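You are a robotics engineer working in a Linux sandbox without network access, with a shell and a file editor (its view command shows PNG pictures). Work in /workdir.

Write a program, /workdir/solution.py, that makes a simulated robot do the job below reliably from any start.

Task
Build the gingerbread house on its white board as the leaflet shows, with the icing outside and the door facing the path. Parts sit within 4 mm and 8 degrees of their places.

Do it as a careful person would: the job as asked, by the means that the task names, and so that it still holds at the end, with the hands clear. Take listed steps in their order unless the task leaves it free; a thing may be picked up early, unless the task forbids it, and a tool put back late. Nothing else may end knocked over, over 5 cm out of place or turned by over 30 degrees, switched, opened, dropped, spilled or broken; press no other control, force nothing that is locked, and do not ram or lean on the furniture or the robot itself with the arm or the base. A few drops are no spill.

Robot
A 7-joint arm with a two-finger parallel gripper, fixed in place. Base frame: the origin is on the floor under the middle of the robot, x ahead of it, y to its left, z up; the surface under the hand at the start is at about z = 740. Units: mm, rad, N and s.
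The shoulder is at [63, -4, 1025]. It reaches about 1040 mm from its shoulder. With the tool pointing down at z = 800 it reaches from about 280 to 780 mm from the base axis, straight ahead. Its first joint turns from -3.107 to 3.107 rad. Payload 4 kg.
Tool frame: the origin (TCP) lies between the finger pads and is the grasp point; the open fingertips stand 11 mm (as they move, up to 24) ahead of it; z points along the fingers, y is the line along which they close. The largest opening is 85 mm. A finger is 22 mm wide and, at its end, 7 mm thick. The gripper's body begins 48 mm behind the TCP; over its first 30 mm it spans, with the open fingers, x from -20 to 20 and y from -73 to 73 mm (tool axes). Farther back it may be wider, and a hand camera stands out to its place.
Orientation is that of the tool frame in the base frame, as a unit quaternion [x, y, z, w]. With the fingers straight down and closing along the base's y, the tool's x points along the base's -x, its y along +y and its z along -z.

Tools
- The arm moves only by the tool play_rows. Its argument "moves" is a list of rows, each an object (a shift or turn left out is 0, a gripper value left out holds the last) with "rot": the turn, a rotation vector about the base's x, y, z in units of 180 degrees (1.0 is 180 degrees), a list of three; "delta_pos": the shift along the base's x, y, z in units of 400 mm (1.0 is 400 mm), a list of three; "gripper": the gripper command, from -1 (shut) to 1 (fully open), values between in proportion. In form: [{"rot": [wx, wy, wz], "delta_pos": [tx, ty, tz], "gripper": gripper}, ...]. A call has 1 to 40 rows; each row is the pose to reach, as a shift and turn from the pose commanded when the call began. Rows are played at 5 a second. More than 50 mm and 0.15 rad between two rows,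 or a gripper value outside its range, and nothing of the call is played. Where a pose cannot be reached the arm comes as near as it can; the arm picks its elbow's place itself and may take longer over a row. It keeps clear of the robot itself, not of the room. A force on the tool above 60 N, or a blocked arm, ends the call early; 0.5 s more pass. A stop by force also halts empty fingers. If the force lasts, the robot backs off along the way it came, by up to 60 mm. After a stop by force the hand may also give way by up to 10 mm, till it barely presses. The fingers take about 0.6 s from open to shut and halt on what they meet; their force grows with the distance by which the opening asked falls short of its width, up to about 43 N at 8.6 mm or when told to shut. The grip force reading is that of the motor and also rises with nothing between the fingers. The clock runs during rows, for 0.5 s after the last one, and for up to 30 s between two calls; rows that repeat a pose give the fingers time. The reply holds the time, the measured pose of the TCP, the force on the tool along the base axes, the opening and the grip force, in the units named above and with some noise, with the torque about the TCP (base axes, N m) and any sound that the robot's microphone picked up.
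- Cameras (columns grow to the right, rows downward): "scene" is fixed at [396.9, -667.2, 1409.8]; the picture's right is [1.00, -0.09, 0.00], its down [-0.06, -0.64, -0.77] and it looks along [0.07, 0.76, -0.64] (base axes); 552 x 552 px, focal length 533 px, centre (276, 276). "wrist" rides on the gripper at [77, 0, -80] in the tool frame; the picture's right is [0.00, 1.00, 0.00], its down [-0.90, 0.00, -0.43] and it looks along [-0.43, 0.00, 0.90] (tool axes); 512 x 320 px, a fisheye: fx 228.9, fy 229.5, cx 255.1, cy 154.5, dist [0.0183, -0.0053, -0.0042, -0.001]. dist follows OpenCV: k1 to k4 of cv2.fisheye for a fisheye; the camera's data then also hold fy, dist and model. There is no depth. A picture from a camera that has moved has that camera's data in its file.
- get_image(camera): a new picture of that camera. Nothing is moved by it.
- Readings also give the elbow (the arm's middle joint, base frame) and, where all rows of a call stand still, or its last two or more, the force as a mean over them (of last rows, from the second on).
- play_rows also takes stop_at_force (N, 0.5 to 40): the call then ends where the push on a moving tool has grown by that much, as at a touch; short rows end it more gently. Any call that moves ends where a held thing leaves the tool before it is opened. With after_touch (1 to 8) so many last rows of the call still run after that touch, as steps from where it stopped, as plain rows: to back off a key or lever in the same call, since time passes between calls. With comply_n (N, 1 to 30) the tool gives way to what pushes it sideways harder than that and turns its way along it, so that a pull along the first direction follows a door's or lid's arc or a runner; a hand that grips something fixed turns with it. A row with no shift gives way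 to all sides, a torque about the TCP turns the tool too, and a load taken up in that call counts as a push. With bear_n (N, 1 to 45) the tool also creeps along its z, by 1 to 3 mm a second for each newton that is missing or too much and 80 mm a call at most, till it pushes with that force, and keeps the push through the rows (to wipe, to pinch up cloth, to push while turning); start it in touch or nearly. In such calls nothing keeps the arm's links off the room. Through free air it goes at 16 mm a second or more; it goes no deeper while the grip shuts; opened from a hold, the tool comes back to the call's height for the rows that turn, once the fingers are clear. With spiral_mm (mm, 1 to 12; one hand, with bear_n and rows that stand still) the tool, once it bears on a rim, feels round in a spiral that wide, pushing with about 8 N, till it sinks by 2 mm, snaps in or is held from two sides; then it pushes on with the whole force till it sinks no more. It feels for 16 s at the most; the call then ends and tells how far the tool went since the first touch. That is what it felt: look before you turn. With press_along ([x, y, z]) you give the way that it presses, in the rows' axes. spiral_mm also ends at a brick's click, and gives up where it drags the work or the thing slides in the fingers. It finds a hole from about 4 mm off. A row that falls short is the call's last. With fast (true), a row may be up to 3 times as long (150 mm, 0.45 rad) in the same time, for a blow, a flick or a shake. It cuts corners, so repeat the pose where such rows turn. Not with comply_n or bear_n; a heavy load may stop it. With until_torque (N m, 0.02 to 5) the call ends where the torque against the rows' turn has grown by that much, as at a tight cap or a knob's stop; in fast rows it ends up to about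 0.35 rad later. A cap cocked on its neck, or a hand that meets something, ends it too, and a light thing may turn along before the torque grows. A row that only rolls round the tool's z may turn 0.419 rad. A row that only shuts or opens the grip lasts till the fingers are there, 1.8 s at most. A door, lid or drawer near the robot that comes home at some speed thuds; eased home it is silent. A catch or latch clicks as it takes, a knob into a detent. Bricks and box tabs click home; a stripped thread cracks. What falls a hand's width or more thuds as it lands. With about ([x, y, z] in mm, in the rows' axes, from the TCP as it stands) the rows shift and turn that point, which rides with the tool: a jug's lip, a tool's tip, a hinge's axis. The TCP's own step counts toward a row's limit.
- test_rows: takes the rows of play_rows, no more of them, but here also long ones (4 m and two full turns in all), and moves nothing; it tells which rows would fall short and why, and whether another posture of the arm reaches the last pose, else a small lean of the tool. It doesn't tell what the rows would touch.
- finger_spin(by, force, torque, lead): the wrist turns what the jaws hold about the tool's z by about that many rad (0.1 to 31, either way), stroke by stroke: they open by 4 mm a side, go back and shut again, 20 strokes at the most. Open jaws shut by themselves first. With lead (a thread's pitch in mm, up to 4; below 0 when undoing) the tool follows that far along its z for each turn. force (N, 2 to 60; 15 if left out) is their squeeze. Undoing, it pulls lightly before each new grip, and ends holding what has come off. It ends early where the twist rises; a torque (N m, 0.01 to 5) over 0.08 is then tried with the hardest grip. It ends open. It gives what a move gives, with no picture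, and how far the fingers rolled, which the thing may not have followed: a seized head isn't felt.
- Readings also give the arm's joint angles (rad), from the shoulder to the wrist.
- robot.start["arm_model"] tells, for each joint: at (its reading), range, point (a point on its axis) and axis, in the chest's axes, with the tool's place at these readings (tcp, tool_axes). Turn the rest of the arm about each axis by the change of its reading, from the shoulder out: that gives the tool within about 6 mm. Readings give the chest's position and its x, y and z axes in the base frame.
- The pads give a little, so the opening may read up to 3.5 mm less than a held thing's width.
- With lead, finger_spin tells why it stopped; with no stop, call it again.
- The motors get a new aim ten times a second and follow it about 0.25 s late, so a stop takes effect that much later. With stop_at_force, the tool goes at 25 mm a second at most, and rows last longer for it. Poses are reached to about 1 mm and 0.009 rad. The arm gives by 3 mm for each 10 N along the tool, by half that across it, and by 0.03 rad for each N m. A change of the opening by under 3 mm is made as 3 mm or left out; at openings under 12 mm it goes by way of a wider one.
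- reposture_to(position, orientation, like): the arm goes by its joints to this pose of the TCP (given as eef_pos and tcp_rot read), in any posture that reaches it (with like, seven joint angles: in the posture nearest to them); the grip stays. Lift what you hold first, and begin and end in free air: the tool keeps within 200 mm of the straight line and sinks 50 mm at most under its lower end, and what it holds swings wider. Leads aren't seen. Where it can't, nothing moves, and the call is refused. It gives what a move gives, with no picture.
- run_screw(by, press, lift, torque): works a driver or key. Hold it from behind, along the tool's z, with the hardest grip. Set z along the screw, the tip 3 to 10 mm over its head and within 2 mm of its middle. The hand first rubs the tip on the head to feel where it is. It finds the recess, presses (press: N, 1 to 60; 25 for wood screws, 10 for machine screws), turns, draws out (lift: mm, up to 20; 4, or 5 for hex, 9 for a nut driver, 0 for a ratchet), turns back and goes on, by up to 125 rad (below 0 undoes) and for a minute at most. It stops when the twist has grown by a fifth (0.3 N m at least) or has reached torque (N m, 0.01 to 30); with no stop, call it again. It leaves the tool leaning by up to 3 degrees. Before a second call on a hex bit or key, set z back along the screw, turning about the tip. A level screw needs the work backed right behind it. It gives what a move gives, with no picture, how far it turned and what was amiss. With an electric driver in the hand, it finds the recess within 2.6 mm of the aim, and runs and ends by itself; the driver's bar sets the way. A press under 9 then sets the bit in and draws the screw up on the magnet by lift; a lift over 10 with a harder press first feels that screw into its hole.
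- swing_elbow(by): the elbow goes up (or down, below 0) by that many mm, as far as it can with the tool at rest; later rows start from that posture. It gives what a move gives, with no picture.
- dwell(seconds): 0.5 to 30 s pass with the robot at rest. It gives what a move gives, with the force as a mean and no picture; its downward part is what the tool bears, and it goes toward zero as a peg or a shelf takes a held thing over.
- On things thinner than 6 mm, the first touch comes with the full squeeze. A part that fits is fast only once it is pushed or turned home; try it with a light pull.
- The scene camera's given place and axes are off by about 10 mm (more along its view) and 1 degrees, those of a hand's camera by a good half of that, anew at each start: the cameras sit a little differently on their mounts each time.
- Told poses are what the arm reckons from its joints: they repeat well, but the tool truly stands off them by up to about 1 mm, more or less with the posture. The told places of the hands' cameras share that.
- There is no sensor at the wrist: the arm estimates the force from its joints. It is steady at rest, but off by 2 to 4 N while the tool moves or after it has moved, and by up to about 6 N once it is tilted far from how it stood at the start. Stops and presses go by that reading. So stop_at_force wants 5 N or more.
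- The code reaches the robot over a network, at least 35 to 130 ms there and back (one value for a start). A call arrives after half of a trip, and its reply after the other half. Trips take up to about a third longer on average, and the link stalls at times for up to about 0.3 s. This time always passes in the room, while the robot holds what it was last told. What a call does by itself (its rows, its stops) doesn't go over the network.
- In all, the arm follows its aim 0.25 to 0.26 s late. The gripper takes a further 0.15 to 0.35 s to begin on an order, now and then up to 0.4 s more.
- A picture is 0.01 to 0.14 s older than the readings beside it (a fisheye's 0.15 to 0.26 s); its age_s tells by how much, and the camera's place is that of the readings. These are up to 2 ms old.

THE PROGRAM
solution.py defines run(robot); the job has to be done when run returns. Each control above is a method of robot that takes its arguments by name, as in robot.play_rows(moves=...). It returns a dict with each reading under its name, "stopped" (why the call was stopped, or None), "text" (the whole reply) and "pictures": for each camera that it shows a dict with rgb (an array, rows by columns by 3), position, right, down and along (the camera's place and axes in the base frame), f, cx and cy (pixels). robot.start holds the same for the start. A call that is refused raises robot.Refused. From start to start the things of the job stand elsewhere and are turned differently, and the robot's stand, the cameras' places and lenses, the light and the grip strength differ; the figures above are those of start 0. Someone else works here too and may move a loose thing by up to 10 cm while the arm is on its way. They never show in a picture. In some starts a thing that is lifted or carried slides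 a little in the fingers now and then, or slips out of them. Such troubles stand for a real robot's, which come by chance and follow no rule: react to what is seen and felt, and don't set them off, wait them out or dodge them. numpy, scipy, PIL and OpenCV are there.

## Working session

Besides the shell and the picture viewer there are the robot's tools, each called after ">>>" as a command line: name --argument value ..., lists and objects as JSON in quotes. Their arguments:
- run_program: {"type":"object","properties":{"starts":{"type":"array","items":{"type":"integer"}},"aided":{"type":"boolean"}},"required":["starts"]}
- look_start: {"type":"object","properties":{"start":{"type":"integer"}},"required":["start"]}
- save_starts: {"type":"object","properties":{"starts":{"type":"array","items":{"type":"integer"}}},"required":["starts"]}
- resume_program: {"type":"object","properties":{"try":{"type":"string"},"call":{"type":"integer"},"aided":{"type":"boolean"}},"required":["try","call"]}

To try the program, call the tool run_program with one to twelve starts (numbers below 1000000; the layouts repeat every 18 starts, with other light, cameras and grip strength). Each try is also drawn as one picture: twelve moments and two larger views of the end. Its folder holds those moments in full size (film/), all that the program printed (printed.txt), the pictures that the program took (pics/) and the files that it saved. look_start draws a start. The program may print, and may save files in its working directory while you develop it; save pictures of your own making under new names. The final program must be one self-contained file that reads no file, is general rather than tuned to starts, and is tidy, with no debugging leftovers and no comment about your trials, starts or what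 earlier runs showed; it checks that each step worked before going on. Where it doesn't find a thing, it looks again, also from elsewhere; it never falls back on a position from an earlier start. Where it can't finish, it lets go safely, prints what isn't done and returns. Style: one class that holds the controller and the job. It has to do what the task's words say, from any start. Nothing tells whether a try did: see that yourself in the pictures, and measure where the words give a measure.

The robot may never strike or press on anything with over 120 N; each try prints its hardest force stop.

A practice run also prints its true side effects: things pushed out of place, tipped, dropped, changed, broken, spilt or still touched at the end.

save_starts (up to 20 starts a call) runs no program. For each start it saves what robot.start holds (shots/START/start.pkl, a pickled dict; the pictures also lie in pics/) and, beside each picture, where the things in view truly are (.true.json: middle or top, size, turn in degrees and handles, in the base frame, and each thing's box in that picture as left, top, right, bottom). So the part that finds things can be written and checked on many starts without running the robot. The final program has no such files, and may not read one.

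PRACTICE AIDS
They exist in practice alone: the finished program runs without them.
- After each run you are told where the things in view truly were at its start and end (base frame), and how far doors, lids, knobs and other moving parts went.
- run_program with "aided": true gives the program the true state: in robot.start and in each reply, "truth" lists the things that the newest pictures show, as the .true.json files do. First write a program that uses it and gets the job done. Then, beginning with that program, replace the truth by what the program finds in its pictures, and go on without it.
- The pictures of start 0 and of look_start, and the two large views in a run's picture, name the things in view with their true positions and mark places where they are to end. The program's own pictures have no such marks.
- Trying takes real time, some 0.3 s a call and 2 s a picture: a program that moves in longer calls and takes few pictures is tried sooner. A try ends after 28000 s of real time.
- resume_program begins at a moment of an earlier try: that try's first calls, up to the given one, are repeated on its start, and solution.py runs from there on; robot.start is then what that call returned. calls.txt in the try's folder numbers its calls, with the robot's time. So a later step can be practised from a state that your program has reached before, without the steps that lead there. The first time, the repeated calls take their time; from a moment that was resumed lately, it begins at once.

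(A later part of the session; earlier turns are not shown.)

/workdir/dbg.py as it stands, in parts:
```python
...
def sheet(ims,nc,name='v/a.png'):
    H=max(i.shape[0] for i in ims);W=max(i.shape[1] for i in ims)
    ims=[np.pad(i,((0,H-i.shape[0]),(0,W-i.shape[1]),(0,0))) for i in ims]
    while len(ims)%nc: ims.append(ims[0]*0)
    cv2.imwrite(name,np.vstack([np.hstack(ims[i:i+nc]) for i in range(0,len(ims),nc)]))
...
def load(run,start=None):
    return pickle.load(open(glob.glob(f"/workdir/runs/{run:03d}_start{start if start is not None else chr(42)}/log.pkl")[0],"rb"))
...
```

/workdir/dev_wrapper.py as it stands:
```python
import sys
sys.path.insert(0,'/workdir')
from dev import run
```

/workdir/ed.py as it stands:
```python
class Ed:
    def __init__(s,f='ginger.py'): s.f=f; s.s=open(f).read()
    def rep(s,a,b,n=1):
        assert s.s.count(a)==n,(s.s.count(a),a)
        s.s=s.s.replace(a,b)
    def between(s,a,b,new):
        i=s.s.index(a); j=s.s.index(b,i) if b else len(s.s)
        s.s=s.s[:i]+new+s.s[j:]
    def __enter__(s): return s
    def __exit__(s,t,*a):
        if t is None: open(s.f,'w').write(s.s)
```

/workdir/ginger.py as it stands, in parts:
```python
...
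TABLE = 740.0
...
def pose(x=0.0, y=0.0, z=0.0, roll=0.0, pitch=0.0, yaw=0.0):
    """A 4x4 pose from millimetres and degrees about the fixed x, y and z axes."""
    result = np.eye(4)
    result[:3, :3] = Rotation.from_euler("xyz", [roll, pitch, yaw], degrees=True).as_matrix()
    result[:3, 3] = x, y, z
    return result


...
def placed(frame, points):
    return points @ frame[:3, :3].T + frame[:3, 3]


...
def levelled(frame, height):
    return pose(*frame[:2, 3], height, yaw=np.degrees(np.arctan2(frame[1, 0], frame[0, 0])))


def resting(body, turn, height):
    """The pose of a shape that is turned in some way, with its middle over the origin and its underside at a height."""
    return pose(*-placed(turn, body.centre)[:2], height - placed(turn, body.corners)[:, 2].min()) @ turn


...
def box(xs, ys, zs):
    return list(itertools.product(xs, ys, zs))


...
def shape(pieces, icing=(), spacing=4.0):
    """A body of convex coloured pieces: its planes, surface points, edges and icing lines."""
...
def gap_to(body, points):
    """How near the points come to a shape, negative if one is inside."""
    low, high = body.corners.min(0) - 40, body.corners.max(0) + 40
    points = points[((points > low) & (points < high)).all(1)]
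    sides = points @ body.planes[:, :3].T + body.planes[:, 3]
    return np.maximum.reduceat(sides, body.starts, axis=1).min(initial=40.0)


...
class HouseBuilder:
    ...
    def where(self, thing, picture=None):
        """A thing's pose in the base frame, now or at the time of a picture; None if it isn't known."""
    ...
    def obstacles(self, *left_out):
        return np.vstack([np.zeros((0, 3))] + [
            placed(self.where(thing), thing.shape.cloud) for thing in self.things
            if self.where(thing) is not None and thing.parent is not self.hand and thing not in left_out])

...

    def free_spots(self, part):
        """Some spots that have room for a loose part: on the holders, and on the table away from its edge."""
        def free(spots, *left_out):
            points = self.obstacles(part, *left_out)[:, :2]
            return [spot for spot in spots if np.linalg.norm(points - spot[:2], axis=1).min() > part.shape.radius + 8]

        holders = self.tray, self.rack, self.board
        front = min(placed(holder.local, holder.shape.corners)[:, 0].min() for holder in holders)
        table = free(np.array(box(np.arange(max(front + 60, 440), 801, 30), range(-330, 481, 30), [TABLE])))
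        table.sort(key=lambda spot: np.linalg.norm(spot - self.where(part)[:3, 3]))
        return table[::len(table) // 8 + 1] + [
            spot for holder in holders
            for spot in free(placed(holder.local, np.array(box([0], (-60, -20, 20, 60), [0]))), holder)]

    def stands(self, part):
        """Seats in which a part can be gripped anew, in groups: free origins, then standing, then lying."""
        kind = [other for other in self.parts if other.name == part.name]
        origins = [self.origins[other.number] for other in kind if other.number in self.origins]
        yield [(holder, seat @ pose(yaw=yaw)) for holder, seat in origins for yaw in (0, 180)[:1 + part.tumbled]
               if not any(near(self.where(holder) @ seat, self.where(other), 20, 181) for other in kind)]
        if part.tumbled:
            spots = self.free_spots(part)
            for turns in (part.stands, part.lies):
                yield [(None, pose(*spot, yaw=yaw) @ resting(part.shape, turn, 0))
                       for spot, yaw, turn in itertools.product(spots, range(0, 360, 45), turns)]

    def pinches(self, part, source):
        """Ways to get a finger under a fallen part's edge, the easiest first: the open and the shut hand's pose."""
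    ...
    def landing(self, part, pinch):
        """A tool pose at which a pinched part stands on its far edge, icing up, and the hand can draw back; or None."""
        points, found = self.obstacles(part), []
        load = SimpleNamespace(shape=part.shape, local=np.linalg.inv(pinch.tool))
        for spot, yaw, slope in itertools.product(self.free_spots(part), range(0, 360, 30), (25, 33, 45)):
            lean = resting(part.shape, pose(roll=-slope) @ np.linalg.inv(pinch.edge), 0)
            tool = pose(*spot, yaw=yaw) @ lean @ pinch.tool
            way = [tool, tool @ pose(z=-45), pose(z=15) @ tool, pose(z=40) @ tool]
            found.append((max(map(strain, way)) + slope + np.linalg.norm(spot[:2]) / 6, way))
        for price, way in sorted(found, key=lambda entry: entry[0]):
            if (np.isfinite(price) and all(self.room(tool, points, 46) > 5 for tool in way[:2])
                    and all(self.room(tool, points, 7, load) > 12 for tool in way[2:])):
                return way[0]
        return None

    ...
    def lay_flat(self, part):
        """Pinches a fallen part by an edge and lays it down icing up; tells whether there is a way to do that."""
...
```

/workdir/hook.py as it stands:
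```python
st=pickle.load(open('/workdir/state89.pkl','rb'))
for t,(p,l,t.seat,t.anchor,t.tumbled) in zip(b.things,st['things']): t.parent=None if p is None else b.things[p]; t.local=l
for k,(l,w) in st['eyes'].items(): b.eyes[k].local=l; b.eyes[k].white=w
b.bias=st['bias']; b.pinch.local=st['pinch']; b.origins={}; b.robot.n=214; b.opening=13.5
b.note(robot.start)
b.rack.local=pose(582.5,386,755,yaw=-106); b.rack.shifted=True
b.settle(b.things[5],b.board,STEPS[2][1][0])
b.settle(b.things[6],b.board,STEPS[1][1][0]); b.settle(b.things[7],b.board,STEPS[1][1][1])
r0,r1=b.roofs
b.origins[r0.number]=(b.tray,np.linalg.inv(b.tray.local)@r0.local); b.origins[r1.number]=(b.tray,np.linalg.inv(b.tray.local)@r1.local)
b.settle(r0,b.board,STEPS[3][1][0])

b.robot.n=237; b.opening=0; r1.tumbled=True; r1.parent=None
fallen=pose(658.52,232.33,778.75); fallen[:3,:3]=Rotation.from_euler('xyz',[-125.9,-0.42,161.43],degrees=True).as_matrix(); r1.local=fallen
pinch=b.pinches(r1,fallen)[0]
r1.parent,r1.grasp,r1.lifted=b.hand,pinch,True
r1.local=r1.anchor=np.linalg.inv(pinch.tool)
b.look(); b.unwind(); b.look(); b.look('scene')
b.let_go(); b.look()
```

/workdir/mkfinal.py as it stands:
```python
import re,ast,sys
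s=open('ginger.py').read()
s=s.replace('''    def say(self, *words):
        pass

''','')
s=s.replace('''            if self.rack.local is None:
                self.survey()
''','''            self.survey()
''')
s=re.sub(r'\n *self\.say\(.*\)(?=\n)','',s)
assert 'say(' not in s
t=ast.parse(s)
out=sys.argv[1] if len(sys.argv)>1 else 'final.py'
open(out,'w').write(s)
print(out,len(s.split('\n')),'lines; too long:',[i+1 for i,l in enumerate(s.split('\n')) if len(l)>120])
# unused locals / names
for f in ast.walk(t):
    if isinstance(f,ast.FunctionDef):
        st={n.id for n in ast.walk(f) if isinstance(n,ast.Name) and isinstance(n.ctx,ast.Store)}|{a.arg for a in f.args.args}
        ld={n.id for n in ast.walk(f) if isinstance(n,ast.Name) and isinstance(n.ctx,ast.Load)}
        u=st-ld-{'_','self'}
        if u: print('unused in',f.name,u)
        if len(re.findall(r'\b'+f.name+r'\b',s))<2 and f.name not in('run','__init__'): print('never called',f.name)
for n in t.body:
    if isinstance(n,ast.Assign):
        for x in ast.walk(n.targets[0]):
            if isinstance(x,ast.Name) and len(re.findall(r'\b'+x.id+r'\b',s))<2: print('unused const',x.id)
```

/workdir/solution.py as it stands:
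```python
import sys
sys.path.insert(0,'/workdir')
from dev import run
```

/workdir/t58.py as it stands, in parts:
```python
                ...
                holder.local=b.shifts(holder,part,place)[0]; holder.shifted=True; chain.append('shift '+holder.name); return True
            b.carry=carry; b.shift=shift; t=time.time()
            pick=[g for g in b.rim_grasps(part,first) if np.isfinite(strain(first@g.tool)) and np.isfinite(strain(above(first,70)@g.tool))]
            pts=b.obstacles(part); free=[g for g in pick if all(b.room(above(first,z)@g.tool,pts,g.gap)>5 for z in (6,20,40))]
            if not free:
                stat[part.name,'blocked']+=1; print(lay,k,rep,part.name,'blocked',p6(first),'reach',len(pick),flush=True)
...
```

```bash
cd /workdir && rm -f hook.py && python mkfinal.py && cp old/solution_039.py solution.py && head -12 t50.py && mkdir -p cmp && cp old/ginger_v12.py cmp/ginger.py && for f in t58.py t50.py dbg.py truth.py; do cp $f cmp/; done && ln -sf ../states.pkl cmp/states.pkl && ln -sf ../shots cmp/shots && ln -sf ../runs cmp/runs
(OMP_NUM_THREADS=1 OPENBLAS_NUM_THREADS=1 timeout 3000 python t58.py gable,roof,wall 3 > t58_new.txt 2>&1 &
cd cmp && OMP_NUM_THREADS=1 OPENBLAS_NUM_THREADS=1 timeout 3000 python t58.py gable,roof,wall 3 > ../t58_old.txt 2>&1 ; wait); cd /workdir; tail -1 t58_new.txt; tail -1 t58_old.txt
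```

```text
final.py 1613 lines; too long: []
import sys,pickle,time,glob
from ginger import *
np.set_printoptions(suppress=True,precision=1,linewidth=200)
def p6(T): return np.r_[T[:3,3],Rotation.from_matrix(T[:3,:3]).as_euler('xyz',degrees=True)]
class R: pass
def load(run,i):
    e=pickle.load(open(f'runs/{run}/log.pkl','rb'))[i] if isinstance(i,int) else i
    r=R(); r.start=dict(e['reply']); b=HouseBuilder(r)
    th,eyes,b.bias,b.pinch.local,b.opening,more,orig=e['state']
    b.origins={k:(None if h is None else b.things[h],l) for k,(h,l) in orig.items()}
    for t,(p,l),(t.seat,t.anchor) in zip(b.things,th,more): t.parent=None if p is None else b.hand if p==-1 else b.things[p]; t.local=l
    for k,(l,w) in eyes.items(): b.eyes[k].local=l; b.eyes[k].white=w
AttributeError: 'R' object has no attribute 'play_rows'
AttributeError: 'R' object has no attribute 'play_rows'
```

```bash
cd /workdir && python - <<'EOF'
from ed import Ed
with Ed('t58.py') as e:
    e.rep("            b.carry=carry; b.shift=shift;","""            def lay_flat(part):
                for pinch in b.pinches(part,part.local)[:12] if part.parent is None else []:
                    landing=b.landing(part,pinch)
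                    if landing is not None:
                        f=landing@np.linalg.inv(pinch.tool); part.local=levelled(f,placed(f,part.shape.corners)[:,2].min()); chain.append('flat'); return True
                return False
            b.lay_flat=lay_flat; b.carry=carry; b.shift=shift;""")
    e.rep("            if not free:","            if not free and part.name!='roof':")
EOF
cp t58.py cmp/
(OMP_NUM_THREADS=1 OPENBLAS_NUM_THREADS=1 timeout 3400 python t58.py gable,roof,wall 3 > t58_new.txt 2>&1 &
cd cmp && OMP_NUM_THREADS=1 OPENBLAS_NUM_THREADS=1 timeout 3400 python t58.py gable,roof,wall 3 > ../t58_old.txt 2>&1 ; wait); cd /workdir; tail -1 t58_new.txt; tail -1 t58_old.txt
```

```text
Still running in the background as job /tmp/bash_jobs.1000/eac4aed2cad6 (pid 11878).
```

```bash
cd /workdir; grep LAY t58_new.txt | tail -1; grep LAY t58_old.txt | tail -1
```

```text
LAY 9 [(('door gable', 'blocked'), 2), (('door gable', 'ok'), 16), (('roof', 'loop'), 8), (('roof', 'ok'), 27), (('roof', 'stuck'), 1), (('wall', 'blocked'), 8), (('wall', 'ok'), 28), (('window gable', 'blocked'), 2), (('window gable', 'ok'), 16)] 1077
LAY 17 [(('door gable', 'blocked'), 2), (('door gable', 'ok'), 32), (('roof', 'ok'), 67), (('roof', 'stuck'), 1), (('wall', 'blocked'), 17), (('wall', 'ok'), 51), (('window gable', 'blocked'), 2), (('window gable', 'ok'), 32)] 910
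```

```bash
cd /workdir; grep -v LAY t58_new.txt | grep roof | cut -c1-220; echo; grep -v LAY t58_old.txt | grep roof | cut -c1-220; diff cmp/t58.py t58.py; diff old/ginger_v12.py ginger.py
```

```text
3 11 0 roof loop ['table*', 'table*', 'table*', 'table*', 'table*'] [ 490.1 -138.9  776.9  159.5    0.   -27.9] reach 6 free 6 53s
3 11 1 roof loop ['table*', 'table*', 'table*', 'table*', 'table*'] [ 472.9 -152.6  776.9  159.5    0.   119.2] reach 3 free 2 59s
3 10 0 roof stuck [] [ 667.  -200.9  776.9 -159.5    0.  -126.3] reach 9 free 0 10s
3 10 1 roof loop ['table*', 'table*', 'table*', 'table*', 'table*'] [ 648.9 -118.2  776.9  159.5   -0.   -46. ] reach 6 free 3 102s
4 11 0 roof loop ['table*', 'table*', 'table*', 'table*', 'table*'] [ 418.7 -307.4  778.8  159.5    0.     5.6] reach 5 free 3 76s
4 11 1 roof loop ['table*', 'table*', 'table*', 'table*', 'table*'] [ 481.3 -182.7  778.8  159.5    0.    -1. ] reach 2 free 2 83s
8 11 0 roof loop ['table*', 'table*', 'table*', 'table*', 'table*'] [ 561.2 -243.6  776.2  159.5    0.   100.9] reach 5 free 4 68s
8 11 1 roof loop ['table*', 'table*', 'table*', 'table*', 'table*'] [ 553.4 -247.1  776.2  159.5    0.   130.7] reach 1 free 1 70s
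8 10 1 roof loop ['table*', 'table*', 'table*', 'table*', 'table*'] [ 617.4 -258.4  776.2 -159.5    0.   -39.2] reach 2 free 2 86s

11 10 1 roof stuck ['shift board'] [521.3 -84.5 763.2 159.5   0.   13.7] reach 2 free 0 15s
1a2
> import contextlib
297c298
<     """The tool's poses for rows of joint angles with the elbow up."""
---
>     """The tool's poses for rows of joint angles."""
299c300
<     lower = Rotation.from_euler("ZY", np.c_[joints[:, 0], joints[:, 1] + joints[:, 3]])
---
>     lower = upper * Rotation.from_euler("ZY", joints[:, 2:4] * [-1, 1])
1156c1157
<         """Brings the arm, well above the table, back into the posture for which the ways are planned."""
---
>         """Brings the arm, in short hops well above the table, back into the posture for which ways are planned."""
1159,1163c1160,1170
<         if self.hand.local[2, 3] > 980:
<             self.say("unwind", self.hand.local, self.reply["joint angles"])
<             self.note(self.robot.reposture_to(
<                 position=rest[:3, 3].tolist(), orientation=Rotation.from_matrix(rest[:3, :3]).as_quat().tolist(),
<                 like=arm_joints(rest).tolist()))
---
>         start, end = self.reply["joint angles"], arm_joints(rest)
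>         stations = np.linspace(start, end, int(np.abs(end - start).max() / 0.25) + 2)[1:]
>         tools, points = tool_poses(stations), self.obstacles()
>         self.say("unwind", self.hand.local, self.reply["joint angles"], tools[:, 2, 3].min())
>         if all(tool[2, 3] > 980 and self.room(tool, points, 85, self.held()) > 30 for tool in tools):
>             with contextlib.suppress(self.robot.Refused):
>                 for joints, tool in zip(stations, tools):
>                     self.note(self.robot.reposture_to(
>                         position=tool[:3, 3].tolist(), like=joints.tolist(),
>                         orientation=Rotation.from_matrix(tool[:3, :3]).as_quat().tolist()))
>         self.say("unwound", self.hand.local, self.reply["joint angles"])
1275c1282
<         """Some spots that have room for a loose part, on the table and on the holders."""
---
>         """Some spots that have room for a loose part: on the holders, and on the table away from its edge."""
1280,1281c1287,1290
<         table = free(np.array(box(range(440, 801, 30), range(-330, 481, 30), [TABLE])))
<         table.sort(key=lambda spot: np.linalg.norm(spot - part.local[:3, 3]))
---
>         holders = self.tray, self.rack, self.board
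>         front = min(placed(holder.local, holder.shape.corners)[:, 0].min() for holder in holders)
>         table = free(np.array(box(np.arange(max(front + 60, 440), 801, 30), range(-330, 481, 30), [TABLE])))
>         table.sort(key=lambda spot: np.linalg.norm(spot - self.where(part)[:3, 3]))
1283c1292
<             spot for holder in (self.tray, self.rack, self.board)
---
>             spot for holder in holders
1603c1612
<         """Sets a held part down on whatever is under it, and takes the hand up."""
---
>         """Sets a held part down on a free spot, far from the table's edge in case it topples, and goes up."""
1605a1615,1620
>             hand, middle = self.hand.local, placed(self.where(part), part.shape.centre)
>             middle[2] = self.underside(hand, self.reply["finger_gap"], part) - 40
>             spots = sorted(self.free_spots(part), key=lambda spot: np.linalg.norm((spot[:2] - [640, 0]) * [4, 1]))
>             for spot in spots:
>                 if self.travel(pose(*spot - middle) @ hand) or self.reply["stopped"]:
>                     break
```

```bash
cd /workdir; kill -- -$(cat /tmp/bash_jobs.1000/eac4aed2cad6/pid) 2>/dev/null; pkill -f t58.py; python - <<'EOF'
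from ed import Ed
with Ed() as e:
    e.between('''    def free_spots(self, part):''','''    def stands(''','''    def free_spots(self, part, radius, count=8):
        """Some spots with that much room for a part: on the holders, and on the table away from its edge."""
        def free(spots, *left_out):
            points = self.obstacles(part, *left_out)[:, :2]
            return [spot for spot in spots if np.linalg.norm(points - spot[:2], axis=1).min() > radius + 8]

        holders = self.tray, self.rack, self.board
        front = min(placed(holder.local, holder.shape.corners)[:, 0].min() for holder in holders)
        table = free(np.array(box(np.arange(max(front + 60, 440), 801, 30), range(-330, 481, 30), [TABLE])))
        table.sort(key=lambda spot: np.linalg.norm(spot - self.where(part)[:3, 3]))
        return table[::len(table) // count + 1] + [
            spot for holder in holders
            for spot in free(placed(holder.local, np.array(box([0], (-60, -20, 20, 60), [0]))), holder)]

''')
    e.rep("            spots = self.free_spots(part)\n","            spots = self.free_spots(part, part.shape.radius)\n")
    e.rep('''            spots = sorted(self.free_spots(part), key=lambda spot: np.linalg.norm((spot[:2] - [640, 0]) * [4, 1]))
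            for spot in spots:
''','''            spots = self.free_spots(part, part.shape.radius)
            for spot in sorted(spots, key=lambda spot: np.linalg.norm((spot[:2] - [640, 0]) * [4, 1])):
''')
    e.between('''        for spot, yaw, slope in itertools.product(self.free_spots(part), range(0, 360, 30), (25, 33, 45)):''','''        for price, way in sorted(found''','''        flat, *leans = (resting(part.shape, pose(roll=-slope) @ np.linalg.inv(pinch.edge), height)
                        for slope, height in ((0, 7), (25, 0), (33, 0), (45, 0)))
        for spot, yaw in itertools.product(self.free_spots(part, 45, 60), range(0, 360, 30)):
            if gap_to(part.shape, placed(np.linalg.inv(pose(*spot, yaw=yaw) @ flat), points)) > 6:
                for rank, lean in enumerate(leans):
                    tool = pose(*spot, yaw=yaw) @ lean @ pinch.tool
                    way = [tool, tool @ pose(z=-45), pose(z=15) @ tool, pose(z=40) @ tool]
                    found.append((max(map(strain, way)) + 10 * rank + np.linalg.norm(spot[:2]) / 6, way))
''')
EOF
sed -n '/^def gap_to/,/^def wrist_of/p' ginger.py; sed -n '/^def shape/,/^def tab/p' ginger.py
(OMP_NUM_THREADS=1 OPENBLAS_NUM_THREADS=1 timeout 560 python t58.py roof 3 > t58_new.txt 2>&1 &
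OMP_NUM_THREADS=1 OPENBLAS_NUM_THREADS=1 timeout 560 python t58.py roof 4 > t58_new2.txt 2>&1 ; wait); for f in t58_new.txt t58_new2.txt; do grep -v LAY $f | cut -c1-200; grep LAY $f | tail -1; done
```

```text
def gap_to(body, points):
    """How near the points come to a shape, negative if one is inside."""
    low, high = body.corners.min(0) - 40, body.corners.max(0) + 40
    points = points[((points > low) & (points < high)).all(1)]
    sides = points @ body.planes[:, :3].T + body.planes[:, 3]
    return np.maximum.reduceat(sides, body.starts, axis=1).min(initial=40.0)


def wrist_of(tool):
def shape(pieces, icing=(), spacing=4.0):
    """A body of convex coloured pieces: its planes, surface points, edges and icing lines."""
    planes, cloud, edges, skins = [], [], [], {}
    for colour, corners in pieces:
        hull = ConvexHull(np.array(corners, float))
        planes.append(np.unique(hull.equations.round(5) + 0.0, axis=0))
        for face, (triangle, others) in enumerate(zip(hull.simplices, hull.neighbors)):
            points = hull.points[triangle]
            count = int(np.linalg.norm(points - np.roll(points, 1, 0), axis=1).max() / spacing) + 1
            shares = np.array([(i, j, count - i - j) for i in range(count + 1) for j in range(count + 1 - i)])
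            cloud += list(shares @ points / count)
            area = np.linalg.norm(np.cross(points[1] - points[0], points[2] - points[0]))
            skins.setdefault(colour, []).append((area, points))
            for k, other in enumerate(others):
                if other > face and hull.equations[face, :3] @ hull.equations[other, :3] < 0.999:
                    edges += dots_along(np.delete(points, k, 0), spacing)
    cloud, edges = np.array(cloud), np.array(edges)
    cloud = cloud[np.unique((cloud / [spacing, spacing, spacing]).round(), axis=0, return_index=True)[1]]
    edges = edges[np.unique(edges[:, :3].round(), axis=0, return_index=True)[1]]
    corners = np.vstack([corners for _, corners in pieces])
    centre = (corners.min(0) + corners.max(0)) / 2
    counts = [len(group) for group in planes]
    chance, probes = np.random.default_rng(0), []
    for areas, triangles in (map(np.array, zip(*skin)) for skin in skins.values()):
        chosen = triangles[chance.choice(len(areas), 70, p=areas / areas.sum())]
        probes.append(np.einsum("nk,nkj->nj", chance.dirichlet([1, 1, 1], 70), chosen))
    rim = edges[chance.choice(len(edges), 120), :3]
    probes.append(rim + 8 * unit((rim - centre) / np.ptp(corners, axis=0)))
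    return SimpleNamespace(
        planes=np.vstack(planes), owner=np.repeat(np.arange(len(counts)), counts),
        starts=np.cumsum([0] + counts[:-1]), colours=np.array([colour for colour, _ in pieces]),
        corners=corners, cloud=np.vstack([cloud, corners]), edges=edges, probes=np.vstack(probes),
        icing=np.array([dot for line in icing for dot in dots_along(line, spacing)]).reshape(-1, 6),
        centre=centre, radius=np.linalg.norm(corners - centre, axis=1).max())


def tab(half):
LAY 17 [(('roof', 'ok'), 68)] 127
13 10 0 roof stuck ['shift board'] [ 522.   -25.7  763.2 -159.5    0.  -177.6] reach 2 free 0 14s
LAY 17 [(('roof', 'ok'), 67), (('roof', 'stuck'), 1)] 130
```

```bash
cd /workdir; python - <<'EOF'
from ed import Ed
with Ed() as e:
    e.between('''        flat, *leans = (resting(''','''        for price, way in sorted(found''','''        flat, *leans = (resting(part.shape, pose(roll=-slope) @ np.linalg.inv(pinch.edge), 0)
                        for slope in (0, 25, 33, 45))
        for spot, yaw in itertools.product(self.free_spots(part, 45, 60), range(0, 360, 30)):
            frame = pose(*spot, yaw=yaw)
            gap = gap_to(part.shape, placed(np.linalg.inv(frame @ flat), points[points[:, 2] > spot[2] + 3]))
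            for rank, lean in enumerate(leans if gap > 8 else []):
                tool = frame @ lean @ pinch.tool
                way = [tool, tool @ pose(z=-45), pose(z=15) @ tool, pose(z=40) @ tool]
                found.append((max(map(strain, way)) + 10 * rank + np.linalg.norm(spot[:2]) / 6 - gap, way))
''')
EOF
(OMP_NUM_THREADS=1 OPENBLAS_NUM_THREADS=1 timeout 560 python t58.py roof 3 > t58_new.txt 2>&1 &
OMP_NUM_THREADS=1 OPENBLAS_NUM_THREADS=1 timeout 560 python t58.py roof 4 > t58_new2.txt 2>&1 ; wait); for f in t58_new.txt t58_new2.txt; do grep -v LAY $f | cut -c1-200; grep LAY $f | tail -1; done
echo '{"over":["roof"],"until":"roof"}' > sabotage.json; ls hook.py; cp dev_wrapper.py solution.py
```

```text
LAY 17 [(('roof', 'ok'), 68)] 120
13 10 0 roof stuck ['shift board'] [ 522.   -25.7  763.2 -159.5    0.  -177.6] reach 2 free 0 13s
LAY 17 [(('roof', 'ok'), 67), (('roof', 'stuck'), 1)] 120ls: cannot access 'hook.py': No such file or directory
```

>>> run_program --starts '[3,4,8,5,9,89,12,33]'

```text
start 3: the program ran to its end; ended at 571 s after 231 calls; force stops 0; side effects: none; picture: runs/045_start3/film.png
truly, at the start (base frame, mm): slotted house board middle [647.0, 104.0, 750.0], turned 93.0 degrees; gingerbread window gable middle [719.0, 418.0, 807.0], turned -83.0 degrees; gingerbread door gable middle [659.0, 411.0, 807.0], turned -83.0 degrees; gingerbread wall middle [600.0, 403.0, 783.0], turned -83.0 degrees; gingerbread roof middle [627.0, -164.0, 768.0], turned -95.0 degrees; gingerbread fir tree middle [475.0, 430.0, 784.0], turned -83.0 degrees; peppermint stick middle [717.0, -111.0, 781.0], turned -95.0 degrees; gingerbread wall middle [540.0, 395.0, 783.0], turned -83.0 degrees; gingerbread roof middle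 [476.0, -152.0, 768.0], turned 150.0 degrees; gingerbread fir tree middle [486.0, 346.0, 784.0], turned -83.0 degrees; peppermint stick middle [707.0, -231.0, 781.0], turned -95.0 degrees; gingerbread chimney middle [784.0, -106.0, 767.0], turned -81.0 degrees; roof rack middle [587.0, -161.0, 748.0], turned -95.0 degrees
truly, at the end (base frame, mm): slotted house board middle [647.0, 104.0, 750.0], turned 93.0 degrees; gingerbread window gable middle [576.0, 100.0, 811.0], turned -87.0 degrees; gingerbread door gable middle [683.0, 105.0, 811.0], turned 92.0 degrees; gingerbread wall middle [632.0, 51.0, 787.0], turned 3.0 degrees; gingerbread roof middle [635.0, -31.0, 773.0], turned -1.0 degrees; gingerbread fir tree middle [475.0, 430.0, 784.0], turned -83.0 degrees; peppermint stick middle [717.0, -111.0, 781.0], turned -95.0 degrees; gingerbread wall middle [627.0, 154.0, 787.0], turned -178.0 degrees; gingerbread roof middle [628.0, 145.0, 851.0], turned -177.0 degrees; gingerbread fir tree middle [486.0, 346.0, 784.0], turned -83.0 degrees; peppermint stick middle [707.0, -231.0, 781.0], turned -95.0 degrees; gingerbread chimney middle [784.0, -106.0, 767.0], turned -81.0 degrees; wall rack middle [600.0, 403.0, 748.0], turned -83.0 degrees; leaflet middle [959.0, 0.0, 873.0], turned -77.0 degrees
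Stopped: the roof has fallen and is nowhere to be seen. Not done: tree, tree, roof, chimney, stick, stick.

start 4: the program ran to its end; ended at 429 s after 227 calls; force stops 0; side effects: none; picture: runs/045_start4/film.png
truly, at the start (base frame, mm): slotted house board middle [548.0, 51.0, 750.0], turned -100.0 degrees; gingerbread window gable middle [689.0, 382.0, 807.0], turned -82.0 degrees; gingerbread door gable middle [629.0, 373.0, 807.0], turned -82.0 degrees; gingerbread wall middle [570.0, 365.0, 783.0], turned -82.0 degrees; gingerbread roof middle [598.0, -236.0, 768.0], turned -91.0 degrees; gingerbread fir tree middle [445.0, 390.0, 784.0], turned -82.0 degrees; peppermint stick middle [684.0, -177.0, 781.0], turned -91.0 degrees; gingerbread wall middle [511.0, 356.0, 783.0], turned -82.0 degrees; gingerbread roof middle [441.0, -321.0, 768.0], turned -1.0 degrees; gingerbread fir tree middle [457.0, 306.0, 784.0], turned -82.0 degrees; peppermint stick middle [682.0, -297.0, 781.0], turned -91.0 degrees; gingerbread chimney middle [766.0, -111.0, 767.0], turned -83.0 degrees; wall rack middle [570.0, 365.0, 748.0], turned -82.0 degrees
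truly, at the end (base frame, mm): slotted house board middle [548.0, 51.0, 750.0], turned -100.0 degrees; gingerbread window gable middle [618.0, 37.0, 811.0], turned 79.0 degrees; gingerbread door gable middle [514.0, 57.0, 811.0], turned -101.0 degrees; gingerbread wall middle [576.0, 99.0, 787.0], turned 170.0 degrees; gingerbread roof middle [574.0, 89.0, 851.0], turned 170.0 degrees; gingerbread fir tree middle [445.0, 390.0, 784.0], turned -82.0 degrees; peppermint stick middle [684.0, -177.0, 781.0], turned -91.0 degrees; gingerbread wall middle [557.0, -3.0, 787.0], turned -11.0 degrees; gingerbread roof middle [558.0, 5.0, 851.0], turned -10.0 degrees; gingerbread fir tree middle [457.0, 306.0, 784.0], turned -82.0 degrees; peppermint stick middle [682.0, -297.0, 781.0], turned -91.0 degrees; gingerbread chimney middle [766.0, -111.0, 767.0], turned -83.0 degrees; leaflet middle [877.0, 154.0, 873.0], turned -95.0 degrees; wall rack middle [570.0, 365.0, 748.0], turned -82.0 degrees; roof rack middle [558.0, -235.0, 748.0], turned -91.0 degrees
Stopped: enough. Not done: tree, tree, chimney, stick, stick.

start 8: the program ran to its end; ended at 598 s after 294 calls; force stops 0; side effects: none; picture: runs/045_start8/film.png
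truly, at the start (base frame, mm): slotted house board middle [617.0, 65.0, 750.0], turned 82.0 degrees; gingerbread window gable middle [727.0, 317.0, 807.0], turned -101.0 degrees; gingerbread door gable middle [668.0, 328.0, 807.0], turned -101.0 degrees; gingerbread wall middle [609.0, 340.0, 783.0], turned -101.0 degrees; gingerbread roof middle [679.0, -262.0, 768.0], turned -82.0 degrees; gingerbread fir tree middle [499.0, 404.0, 784.0], turned -101.0 degrees; peppermint stick middle [755.0, -191.0, 781.0], turned -82.0 degrees; gingerbread wall middle [550.0, 351.0, 783.0], turned -101.0 degrees; gingerbread roof middle [535.0, -261.0, 768.0], turned -28.0 degrees; gingerbread fir tree middle [484.0, 321.0, 784.0], turned -101.0 degrees; peppermint stick middle [771.0, -310.0, 781.0], turned -82.0 degrees; gingerbread chimney middle [775.0, -76.0, 767.0], turned 118.0 degrees; roof rack middle [639.0, -268.0, 748.0], turned -82.0 degrees
truly, at the end (base frame, mm): slotted house board middle [617.0, 65.0, 750.0], turned 82.0 degrees; gingerbread window gable middle [546.0, 75.0, 811.0], turned -98.0 degrees; gingerbread door gable middle [652.0, 59.0, 811.0], turned 81.0 degrees; gingerbread wall middle [592.0, 16.0, 787.0], turned -8.0 degrees; gingerbread roof middle [605.0, 109.0, 851.0], turned 172.0 degrees; gingerbread fir tree middle [500.0, 404.0, 784.0], turned -101.0 degrees; peppermint stick middle [755.0, -191.0, 781.0], turned -82.0 degrees; gingerbread wall middle [606.0, 119.0, 787.0], turned 172.0 degrees; gingerbread roof middle [593.0, 25.0, 851.0], turned -8.0 degrees; gingerbread fir tree middle [484.0, 321.0, 784.0], turned -101.0 degrees; peppermint stick middle [771.0, -310.0, 781.0], turned -82.0 degrees; gingerbread chimney middle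 [775.0, -76.0, 767.0], turned 118.0 degrees; wall rack middle [609.0, 340.0, 748.0], turned -101.0 degrees; leaflet middle [957.0, 73.0, 873.0], turned -86.0 degrees
Stopped: enough. Not done: tree, tree, chimney, stick, stick.

start 5: the program ran to its end; ended at 548 s after 286 calls; force stops 0; side effects: none; picture: runs/045_start5/film.png
truly, at the start (base frame, mm): slotted house board middle [640.0, 149.0, 750.0], turned 33.0 degrees; gingerbread window gable middle [729.0, 480.0, 807.0], turned -76.0 degrees; gingerbread door gable middle [671.0, 466.0, 807.0], turned -76.0 degrees; gingerbread wall middle [612.0, 451.0, 783.0], turned -76.0 degrees; gingerbread roof middle [645.0, -132.0, 768.0], turned -88.0 degrees; gingerbread fir tree middle [486.0, 463.0, 784.0], turned -76.0 degrees; peppermint stick middle [728.0, -69.0, 781.0], turned -88.0 degrees; gingerbread wall middle [554.0, 437.0, 783.0], turned -76.0 degrees; gingerbread roof middle [494.0, -180.0, 768.0], turned -63.0 degrees; gingerbread fir tree middle [506.0, 381.0, 784.0], turned -76.0 degrees; peppermint stick middle [732.0, -189.0, 781.0], turned -88.0 degrees; gingerbread chimney middle [805.0, -61.0, 767.0], turned 159.0 degrees; roof rack middle [605.0, -133.0, 748.0], turned -88.0 degrees
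truly, at the end (base frame, mm): slotted house board middle [640.0, 149.0, 750.0], turned 33.0 degrees; gingerbread window gable middle [600.0, 209.0, 811.0], turned -147.0 degrees; gingerbread door gable middle [659.0, 119.0, 811.0], turned 33.0 degrees; gingerbread wall middle [587.0, 136.0, 787.0], turned -57.0 degrees; gingerbread roof middle [595.0, 141.0, 851.0], turned -57.0 degrees; gingerbread fir tree middle [463.0, 482.0, 784.0], turned -94.0 degrees; peppermint stick middle [728.0, -69.0, 781.0], turned -88.0 degrees; gingerbread roof middle [665.0, 187.0, 851.0], turned 123.0 degrees; gingerbread fir tree middle [457.0, 399.0, 784.0], turned -94.0 degrees; peppermint stick middle [732.0, -189.0, 781.0], turned -88.0 degrees; gingerbread chimney middle [805.0, -61.0, 767.0], turned 159.0 degrees; leaflet middle [941.0, 219.0, 873.0], turned -96.0 degrees; wall rack middle [580.0, 433.0, 748.0], turned -94.0 degrees; roof rack middle [605.0, -133.0, 748.0], turned -88.0 degrees
Stopped: enough. Not done: tree, tree, chimney, stick, stick.

start 9: the program ran to its end; ended at 377 s after 208 calls; force stops 0; side effects: none; picture: runs/045_start9/film.png
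truly, at the start (base frame, mm): slotted house board middle [659.0, 48.0, 750.0], turned -13.0 degrees; gingerbread window gable middle [731.0, 280.0, 807.0], turned -90.0 degrees; gingerbread door gable middle [671.0, 280.0, 807.0], turned -90.0 degrees; gingerbread wall middle [611.0, 280.0, 783.0], turned -90.0 degrees; gingerbread roof middle [653.0, -213.0, 768.0], turned -93.0 degrees; gingerbread fir tree middle [491.0, 323.0, 784.0], turned -90.0 degrees; peppermint stick middle [741.0, -157.0, 781.0], turned -93.0 degrees; gingerbread wall middle [551.0, 281.0, 783.0], turned -90.0 degrees; gingerbread roof middle [510.0, -240.0, 768.0], turned 86.0 degrees; gingerbread fir tree middle [491.0, 239.0, 784.0], turned -90.0 degrees; peppermint stick middle [735.0, -277.0, 781.0], turned -93.0 degrees; gingerbread chimney middle [885.0, -223.0, 767.0], turned -138.0 degrees; wall rack middle [611.0, 280.0, 748.0], turned -90.0 degrees
truly, at the end (base frame, mm): slotted house board middle [659.0, 48.0, 750.0], turned -13.0 degrees; gingerbread window gable middle [675.0, 118.0, 811.0], turned 167.0 degrees; gingerbread door gable middle [652.0, 14.0, 811.0], turned -12.0 degrees; gingerbread wall middle [714.0, 55.0, 787.0], turned 77.0 degrees; gingerbread roof middle [622.0, 75.0, 851.0], turned -103.0 degrees; gingerbread fir tree middle [491.0, 323.0, 784.0], turned -90.0 degrees; peppermint stick middle [741.0, -157.0, 781.0], turned -93.0 degrees; gingerbread roof middle [804.0, 30.0, 752.0], turned 93.0 degrees; gingerbread fir tree middle [491.0, 239.0, 784.0], turned -90.0 degrees; peppermint stick middle [735.0, -277.0, 781.0], turned -93.0 degrees; gingerbread chimney middle [885.0, -223.0, 767.0], turned -138.0 degrees; roof rack middle [614.0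, -211.0, 748.0], turned -93.0 degrees; leaflet middle [956.0, 96.0, 873.0], turned -89.0 degrees
Stopped: the arm can't take the roof to its place. Not done: tree, tree, roof, chimney, stick, stick.

start 89: the program ran to its end; ended at 703 s after 337 calls; force stops 0; side effects: none; picture: runs/045_start89/film.png
truly, at the start (base frame, mm): slotted house board middle [602.0, 110.0, 750.0], turned -107.0 degrees; gingerbread window gable middle [740.0, 375.0, 807.0], turned -90.0 degrees; gingerbread door gable middle [680.0, 375.0, 807.0], turned -90.0 degrees; gingerbread wall middle [620.0, 375.0, 783.0], turned -90.0 degrees; gingerbread roof middle [616.0, -282.0, 766.0], turned 76.0 degrees; gingerbread fir tree middle [500.0, 417.0, 784.0], turned -90.0 degrees; peppermint stick middle [705.0, -124.0, 781.0], turned -91.0 degrees; gingerbread wall middle [560.0, 375.0, 783.0], turned -90.0 degrees; gingerbread roof middle [463.0, -252.0, 768.0], turned -152.0 degrees; gingerbread fir tree middle [500.0, 333.0, 784.0], turned -90.0 degrees; peppermint stick middle [702.0, -244.0, 781.0], turned -91.0 degrees; gingerbread chimney middle [789.0, -42.0, 767.0], turned 155.0 degrees
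truly, at the end (base frame, mm): slotted house board middle [602.0, 110.0, 750.0], turned -107.0 degrees; gingerbread window gable middle [671.0, 90.0, 811.0], turned 73.0 degrees; gingerbread door gable middle [569.0, 121.0, 811.0], turned -107.0 degrees; gingerbread roof middle [608.0, 65.0, 851.0], turned -17.0 degrees; gingerbread fir tree middle [480.0, 453.0, 784.0], turned -108.0 degrees; peppermint stick middle [705.0, -124.0, 781.0], turned -91.0 degrees; gingerbread wall middle [605.0, 56.0, 787.0], turned -17.0 degrees; gingerbread roof middle [633.0, 146.0, 851.0], turned 163.0 degrees; gingerbread fir tree middle [455.0, 373.0, 784.0], turned -108.0 degrees; peppermint stick middle [702.0, -244.0, 781.0], turned -91.0 degrees; gingerbread chimney middle [789.0, -42.0, 767.0], turned 155.0 degrees; roof rack middle [579.0, -180.0, 748.0], turned -91.0 degrees; leaflet middle [953.0, 116.0, 873.0], turned -89.0 degrees
Stopped: enough. Not done: tree, tree, chimney, stick, stick.

start 12: the program ran to its end; ended at 630 s after 297 calls; force stops 0; side effects: none; picture: runs/045_start12/film.png
truly, at the start (base frame, mm): slotted house board middle [682.0, 125.0, 750.0], turned 166.0 degrees; gingerbread window gable middle [703.0, 445.0, 807.0], turned -84.0 degrees; gingerbread door gable middle [644.0, 438.0, 807.0], turned -84.0 degrees; gingerbread wall middle [584.0, 432.0, 783.0], turned -84.0 degrees; gingerbread roof middle [663.0, -124.0, 768.0], turned -87.0 degrees; gingerbread fir tree middle [460.0, 460.0, 784.0], turned -84.0 degrees; peppermint stick middle [745.0, -60.0, 781.0], turned -87.0 degrees; gingerbread wall middle [524.0, 425.0, 783.0], turned -84.0 degrees; gingerbread roof middle [538.0, -131.0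, 768.0], turned -87.0 degrees; gingerbread fir tree middle [469.0, 377.0, 784.0], turned -84.0 degrees; peppermint stick middle [751.0, -180.0, 781.0], turned -87.0 degrees; gingerbread chimney middle [832.0, -93.0, 767.0], turned 15.0 degrees
truly, at the end (base frame, mm): slotted house board middle [682.0, 125.0, 750.0], turned 166.0 degrees; gingerbread window gable middle [666.0, 55.0, 811.0], turned -13.0 degrees; gingerbread door gable middle [691.0, 159.0, 811.0], turned 166.0 degrees; gingerbread roof middle [637.0, 117.0, 851.0], turned -104.0 degrees; gingerbread fir tree middle [442.0, 480.0, 784.0], turned -102.0 degrees; peppermint stick middle [745.0, -60.0, 781.0], turned -87.0 degrees; gingerbread wall middle [628.0, 119.0, 787.0], turned -104.0 degrees; gingerbread roof middle [719.0, 97.0, 851.0], turned 76.0 degrees; gingerbread fir tree middle [425.0, 398.0, 784.0], turned -102.0 degrees; peppermint stick middle [751.0, -180.0, 781.0], turned -87.0 degrees; gingerbread chimney middle [832.0, -93.0, 767.0], turned 15.0 degrees; leaflet middle [949.0, 190.0, 873.0], turned -91.0 degrees; roof rack middle [623.0, -126.0, 748.0], turned -87.0 degrees
Stopped: enough. Not done: tree, tree, chimney, stick, stick.

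start 33: the program ran to its end; ended at 385 s after 207 calls; force stops 0; side effects: none; picture: runs/045_start33/film.png
truly, at the start (base frame, mm): slotted house board middle [654.0, -10.0, 750.0], turned -3.0 degrees; gingerbread window gable middle [714.0, 239.0, 807.0], turned -117.0 degrees; gingerbread door gable middle [661.0, 266.0, 807.0], turned -117.0 degrees; gingerbread wall middle [607.0, 292.0, 783.0], turned -117.0 degrees; gingerbread roof middle [655.0, -230.0, 768.0], turned -91.0 degrees; gingerbread fir tree middle [519.0, 384.0, 784.0], turned -117.0 degrees; peppermint stick middle [741.0, -172.0, 781.0], turned -91.0 degrees; gingerbread wall middle [553.0, 319.0, 783.0], turned -117.0 degrees; gingerbread roof middle [498.0, -293.0, 768.0], turned 55.0 degrees; gingerbread fir tree middle [481.0, 309.0, 784.0], turned -117.0 degrees; peppermint stick middle [738.0, -292.0, 781.0], turned -91.0 degrees; gingerbread chimney middle [833.0, -188.0, 767.0], turned 59.0 degrees; wall rack middle [607.0, 292.0, 748.0], turned -117.0 degrees
truly, at the end (base frame, mm): slotted house board middle [654.0, -10.0, 750.0], turned -3.0 degrees; gingerbread window gable middle [659.0, 62.0, 811.0], turned 177.0 degrees; gingerbread door gable middle [653.0, -45.0, 811.0], turned -3.0 degrees; gingerbread wall middle [604.0, 11.0, 787.0], turned -94.0 degrees; gingerbread roof middle [614.0, 10.0, 851.0], turned -93.0 degrees; gingerbread fir tree middle [519.0, 384.0, 784.0], turned -117.0 degrees; peppermint stick middle [741.0, -172.0, 781.0], turned -91.0 degrees; gingerbread wall middle [707.0, 5.0, 787.0], turned 86.0 degrees; gingerbread roof middle [801.0, 1.0, 753.0], turned 95.0 degrees; gingerbread fir tree middle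 [481.0, 309.0, 784.0], turned -117.0 degrees; peppermint stick middle [738.0, -292.0, 781.0], turned -91.0 degrees; gingerbread chimney middle [833.0, -188.0, 767.0], turned 59.0 degrees; wall rack middle [607.0, 292.0, 748.0], turned -117.0 degrees; leaflet middle [950.0, 70.0, 873.0], turned -90.0 degrees; roof rack middle [615.0, -229.0, 748.0], turned -91.0 degrees
Stopped: the arm can't take the roof to its place. Not done: tree, tree, roof, chimney, stick, stick.
```

```bash
cd /workdir; for s in 3 9 33; do echo == $s; sed -n '/SABOTAGE/,$p' runs/045_start$s/dev.txt | grep -v "track\|choose\|side\|iced\|^#" | awk '/guess/{ if ($3+$4>1.35) print; next}{print}' | cut -c1-170 | head -24; done; for s in 4 8 5 89 12; do echo == $s; grep "lay_flat\|tumbled\|unwound\|no route\|dropped" runs/045_start$s/dev.txt | cut -c1-200; done
python - <<'EOF'
from dbg import *
ims=[]
for s in (3,9,33):
    L=load(45,s); idx=[i for i,e in enumerate(L) if e['tag'] in('rummage','<listcomp>') and e['camera']=='wrist'][:2]
    print(s,idx,len(L))
    ims+=[L[i]['data']['rgb'][...,::-1] for i in idx]+[L[-1]['data']['rgb'][80:400,20:532,::-1]]
sheet(ims,3)
EOF
```

```text
== 3
   SABOTAGE over roof 15.42
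   dropped roof
   present roof 0.10 0.30 [ 0.89 -0.29  0.1   0.94 -0.34 -0.14]
   guess roof 0.68 0.76 -0.28 [ 635.68  -40.66  779.6  -125.68   -0.32   -0.96]
   guess roof 0.71 0.75 -0.33 [ 635.69  -40.55  779.56 -125.53   -0.28   -0.96]
   guess roof 0.65 0.75 -0.60 [ 635.93  -40.54  779.54 -124.88    0.3    -0.25]
   guess roof 0.67 0.76 -0.45 [ 635.93  -40.65  779.61 -125.07    0.29   -0.27]
   guess roof 0.63 0.75 0.50 [ 635.83  -41.07  780.07 -125.98    0.15   -0.41]
   guess roof 0.70 0.75 -0.29 [ 635.69  -40.68  779.59 -125.72   -0.33   -0.93]
   guess roof 0.66 0.75 -0.60 [ 635.93  -40.52  779.51 -124.85    0.27   -0.27]
   guess roof 0.63 0.75 0.53 [ 635.84  -41.09  780.09 -126.02    0.15   -0.42]
   guess roof 0.66 0.75 -0.56 [ 635.93  -40.53  779.53 -124.9     0.26   -0.28]
   tumbled roof [ 635.69  -40.55  779.56 -125.53   -0.28   -0.96] 1.46 0.71
   lay_flat roof 10.00 [ 635.69  -40.55  779.56 -125.53   -0.28   -0.96] [612.78 -15.45 827.62 154.47  -0.28  -0.96] [ 513.34 -284.57  812.9  -135.      0.   -180.  ]
   tumbled roof None 1.30 0.64
   tumbled roof None 1.25 0.60
   tumbled roof None 0.95 0.33
   tumbled roof None 0.93 0.38
Stopped: the roof has fallen and is nowhere to be seen.
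Not done: tree, tree, roof, chimney, stick, stick.
== 9
   SABOTAGE over roof 28.58
   dropped roof
   present roof 0.22 0.52 [-0.24  0.06  0.33 -0.22 -0.32  0.05]
   guess roof 0.89 0.86 -1.49 [ 807.93   31.    762.51 -171.85   -2.96   93.38]
   guess roof 0.89 0.86 -1.49 [ 807.93   31.    762.51 -171.85   -2.96   93.38]
   guess roof 0.89 0.86 -1.42 [ 807.88   30.99  762.49 -171.72   -2.95   93.34]
   guess roof 0.81 0.77 -1.48 [807.61  31.01 762.69 172.12   2.99 -86.56]
   guess roof 0.89 0.86 -1.41 [ 807.87   31.    762.5  -171.72   -2.94   93.34]
   guess roof 0.89 0.86 -1.43 [ 807.88   31.    762.5  -171.73   -2.95   93.35]
   guess roof 0.89 0.86 -1.43 [ 807.88   31.    762.5  -171.73   -2.95   93.34]
   guess roof 0.89 0.86 -1.43 [ 807.88   31.    762.5  -171.73   -2.95   93.34]
   guess roof 0.82 0.76 -1.42 [807.57  31.   762.68 172.03   2.98 -86.59]
   guess roof 0.89 0.86 -1.41 [ 807.87   30.99  762.5  -171.72   -2.95   93.35]
   guess roof 0.89 0.86 -1.43 [ 807.88   31.    762.5  -171.73   -2.95   93.34]
   guess roof 0.81 0.76 -1.41 [807.58  31.01 762.68 172.03   2.98 -86.59]
   guess roof 0.81 0.77 -1.47 [807.61  31.01 762.68 172.1    2.99 -86.57]
   guess roof 0.82 0.77 -1.66 [807.71  31.01 762.67 172.3    3.02 -86.49]
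   guess roof 0.89 0.86 -1.42 [ 807.87   31.    762.5  -171.73   -2.95   93.34]
   guess roof 0.90 0.86 -1.49 [ 807.93   31.    762.51 -171.85   -2.96   93.38]
   guess roof 0.90 0.86 -1.49 [ 807.93   31.01  762.51 -171.85   -2.96   93.38]
   guess roof 0.89 0.86 -1.49 [ 807.93   31.    762.51 -171.85   -2.96   93.38]
   guess roof 0.89 0.86 -1.49 [ 807.93   31.    762.51 -171.85   -2.96   93.38]
   guess roof 0.89 0.86 -1.42 [ 807.88   30.99  762.49 -171.72   -2.95   93.34]
   guess roof 0.89 0.86 -1.42 [ 807.87   30.99  762.5  -171.72   -2.94   93.34]
== 33
   SABOTAGE over roof 34.98
   dropped roof
   present roof 0.14 0.29 [-1.17 -0.48  0.26 -3.85 -0.27 -0.02]
   guess roof 0.79 0.85 1.27 [ 805.83   -1.62  764.74 -161.6    -2.52   94.62]
   guess roof 0.79 0.85 1.26 [ 805.83   -1.62  764.74 -161.6    -2.53   94.63]
   guess roof 0.72 0.76 1.31 [805.72  -1.68 764.85 161.95   2.69 -85.37]
   guess roof 0.73 0.76 1.34 [805.7   -1.68 764.87 161.96   2.67 -85.38]
   guess roof 0.73 0.76 1.22 [805.74  -1.74 764.79 161.96   2.71 -85.35]
   guess roof 0.79 0.85 1.26 [ 805.83   -1.62  764.74 -161.6    -2.53   94.63]
   guess roof 0.79 0.85 1.27 [ 805.83   -1.62  764.74 -161.59   -2.52   94.62]
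   guess roof 0.73 0.76 1.35 [805.69  -1.67 764.88 161.95   2.67 -85.38]
   guess roof 0.73 0.76 1.34 [805.69  -1.67 764.87 161.95   2.67 -85.37]
   guess roof 0.79 0.85 1.25 [ 805.83   -1.62  764.73 -161.59   -2.53   94.63]
   guess roof 0.73 0.76 1.36 [805.69  -1.67 764.88 161.95   2.66 -85.38]
   guess roof 0.78 0.84 1.36 [ 805.82   -1.53  764.72 -161.62   -2.44   94.51]
   guess roof 0.73 0.76 1.35 [805.7   -1.68 764.87 161.95   2.67 -85.38]
   guess roof 0.79 0.85 1.26 [ 805.83   -1.63  764.74 -161.6    -2.53   94.63]
   guess roof 0.79 0.85 1.25 [ 805.84   -1.63  764.73 -161.6    -2.54   94.63]
   guess roof 0.79 0.85 1.26 [ 805.84   -1.62  764.73 -161.6    -2.53   94.63]
   guess roof 0.79 0.85 1.26 [ 805.83   -1.62  764.74 -161.6    -2.53   94.63]
   guess roof 0.79 0.85 1.27 [ 805.83   -1.62  764.74 -161.6    -2.52   94.62]
   guess roof 0.79 0.85 1.26 [ 805.84   -1.62  764.74 -161.6    -2.53   94.63]
   guess roof 0.79 0.85 1.26 [ 805.84   -1.62  764.73 -161.6    -2.53   94.63]
   guess roof 0.79 0.85 1.27 [ 805.83   -1.62  764.74 -161.6    -2.52   94.62]
== 4
   dropped window gable
   dropped roof
   tumbled roof [553.27 -22.95 796.4   58.14  -0.09 -10.66] 1.68 0.91
== 8
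   dropped roof
   tumbled roof [ 569.06  -85.35  763.32 -159.87   -1.97  -15.83] 1.74 0.88
   lay_flat roof 10.00 [ 591.2   347.38  778.97 -159.8    -2.23  179.93] [ 642.51  299.77  802.88 -120.2     2.23   -0.07] [ 457.35 -171.4   797.18  123.      0.    180.  ]
   tumbled roof [ 507.28 -132.1   739.93   -0.05   -0.15   -0.85] 1.81 0.89
== 5
   dropped roof
   unwound [ 479.79   -0.02 1049.89 -179.76   -0.08   90.  ] [ 0.    0.27  0.    1.52 -0.    1.35  1.58]
   tumbled roof [573.27 124.74 799.68  61.55  -0.07 -56.57] 1.54 0.78
   dropped roof
   tumbled roof [ 523.76 -130.84  756.48   -0.03   -0.08  -43.1 ] 1.83 0.93
== 89
   dropped door gable
   dropped roof
   tumbled roof None 1.39 0.67
   tumbled roof [ 580.91  -34.59  777.98 -129.1    -0.42  -17.26] 1.47 0.72
   lay_flat roof 10.00 [ 580.91  -34.59  777.98 -129.1    -0.42  -17.26] [566.73  -1.22 824.35 150.9   -0.42 -17.26] [ 496.79 -284.57  812.9  -135.      0.   -180.  ]
   tumbled roof [ 475.17 -311.86  739.69   -0.78   -0.09  178.95] 1.76 0.87
   dropped roof
   tumbled roof [ 615.73 -280.09  753.59    2.11  -10.67   76.41] 1.72 0.87
   dropped roof
== 12
   dropped wall
   dropped roof
   tumbled roof [ 537.28  146.66  779.84 -127.99    0.22 -105.99] 1.79 0.87
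   lay_flat roof 10.00 [ 537.28  146.66  779.84 -127.99    0.22 -105.99] [ 556.59  116.91  826.81  152.01    0.22 -105.99] [ 391.26  215.69  797.18 -123.      0.   -120.  ]
   tumbled roof [ 438.26  211.12  740.97   -0.59    0.16 -120.9 ] 1.81 0.87
3 [91, 92] 109
9 [90, 91] 94
33 [91, 92] 95
```

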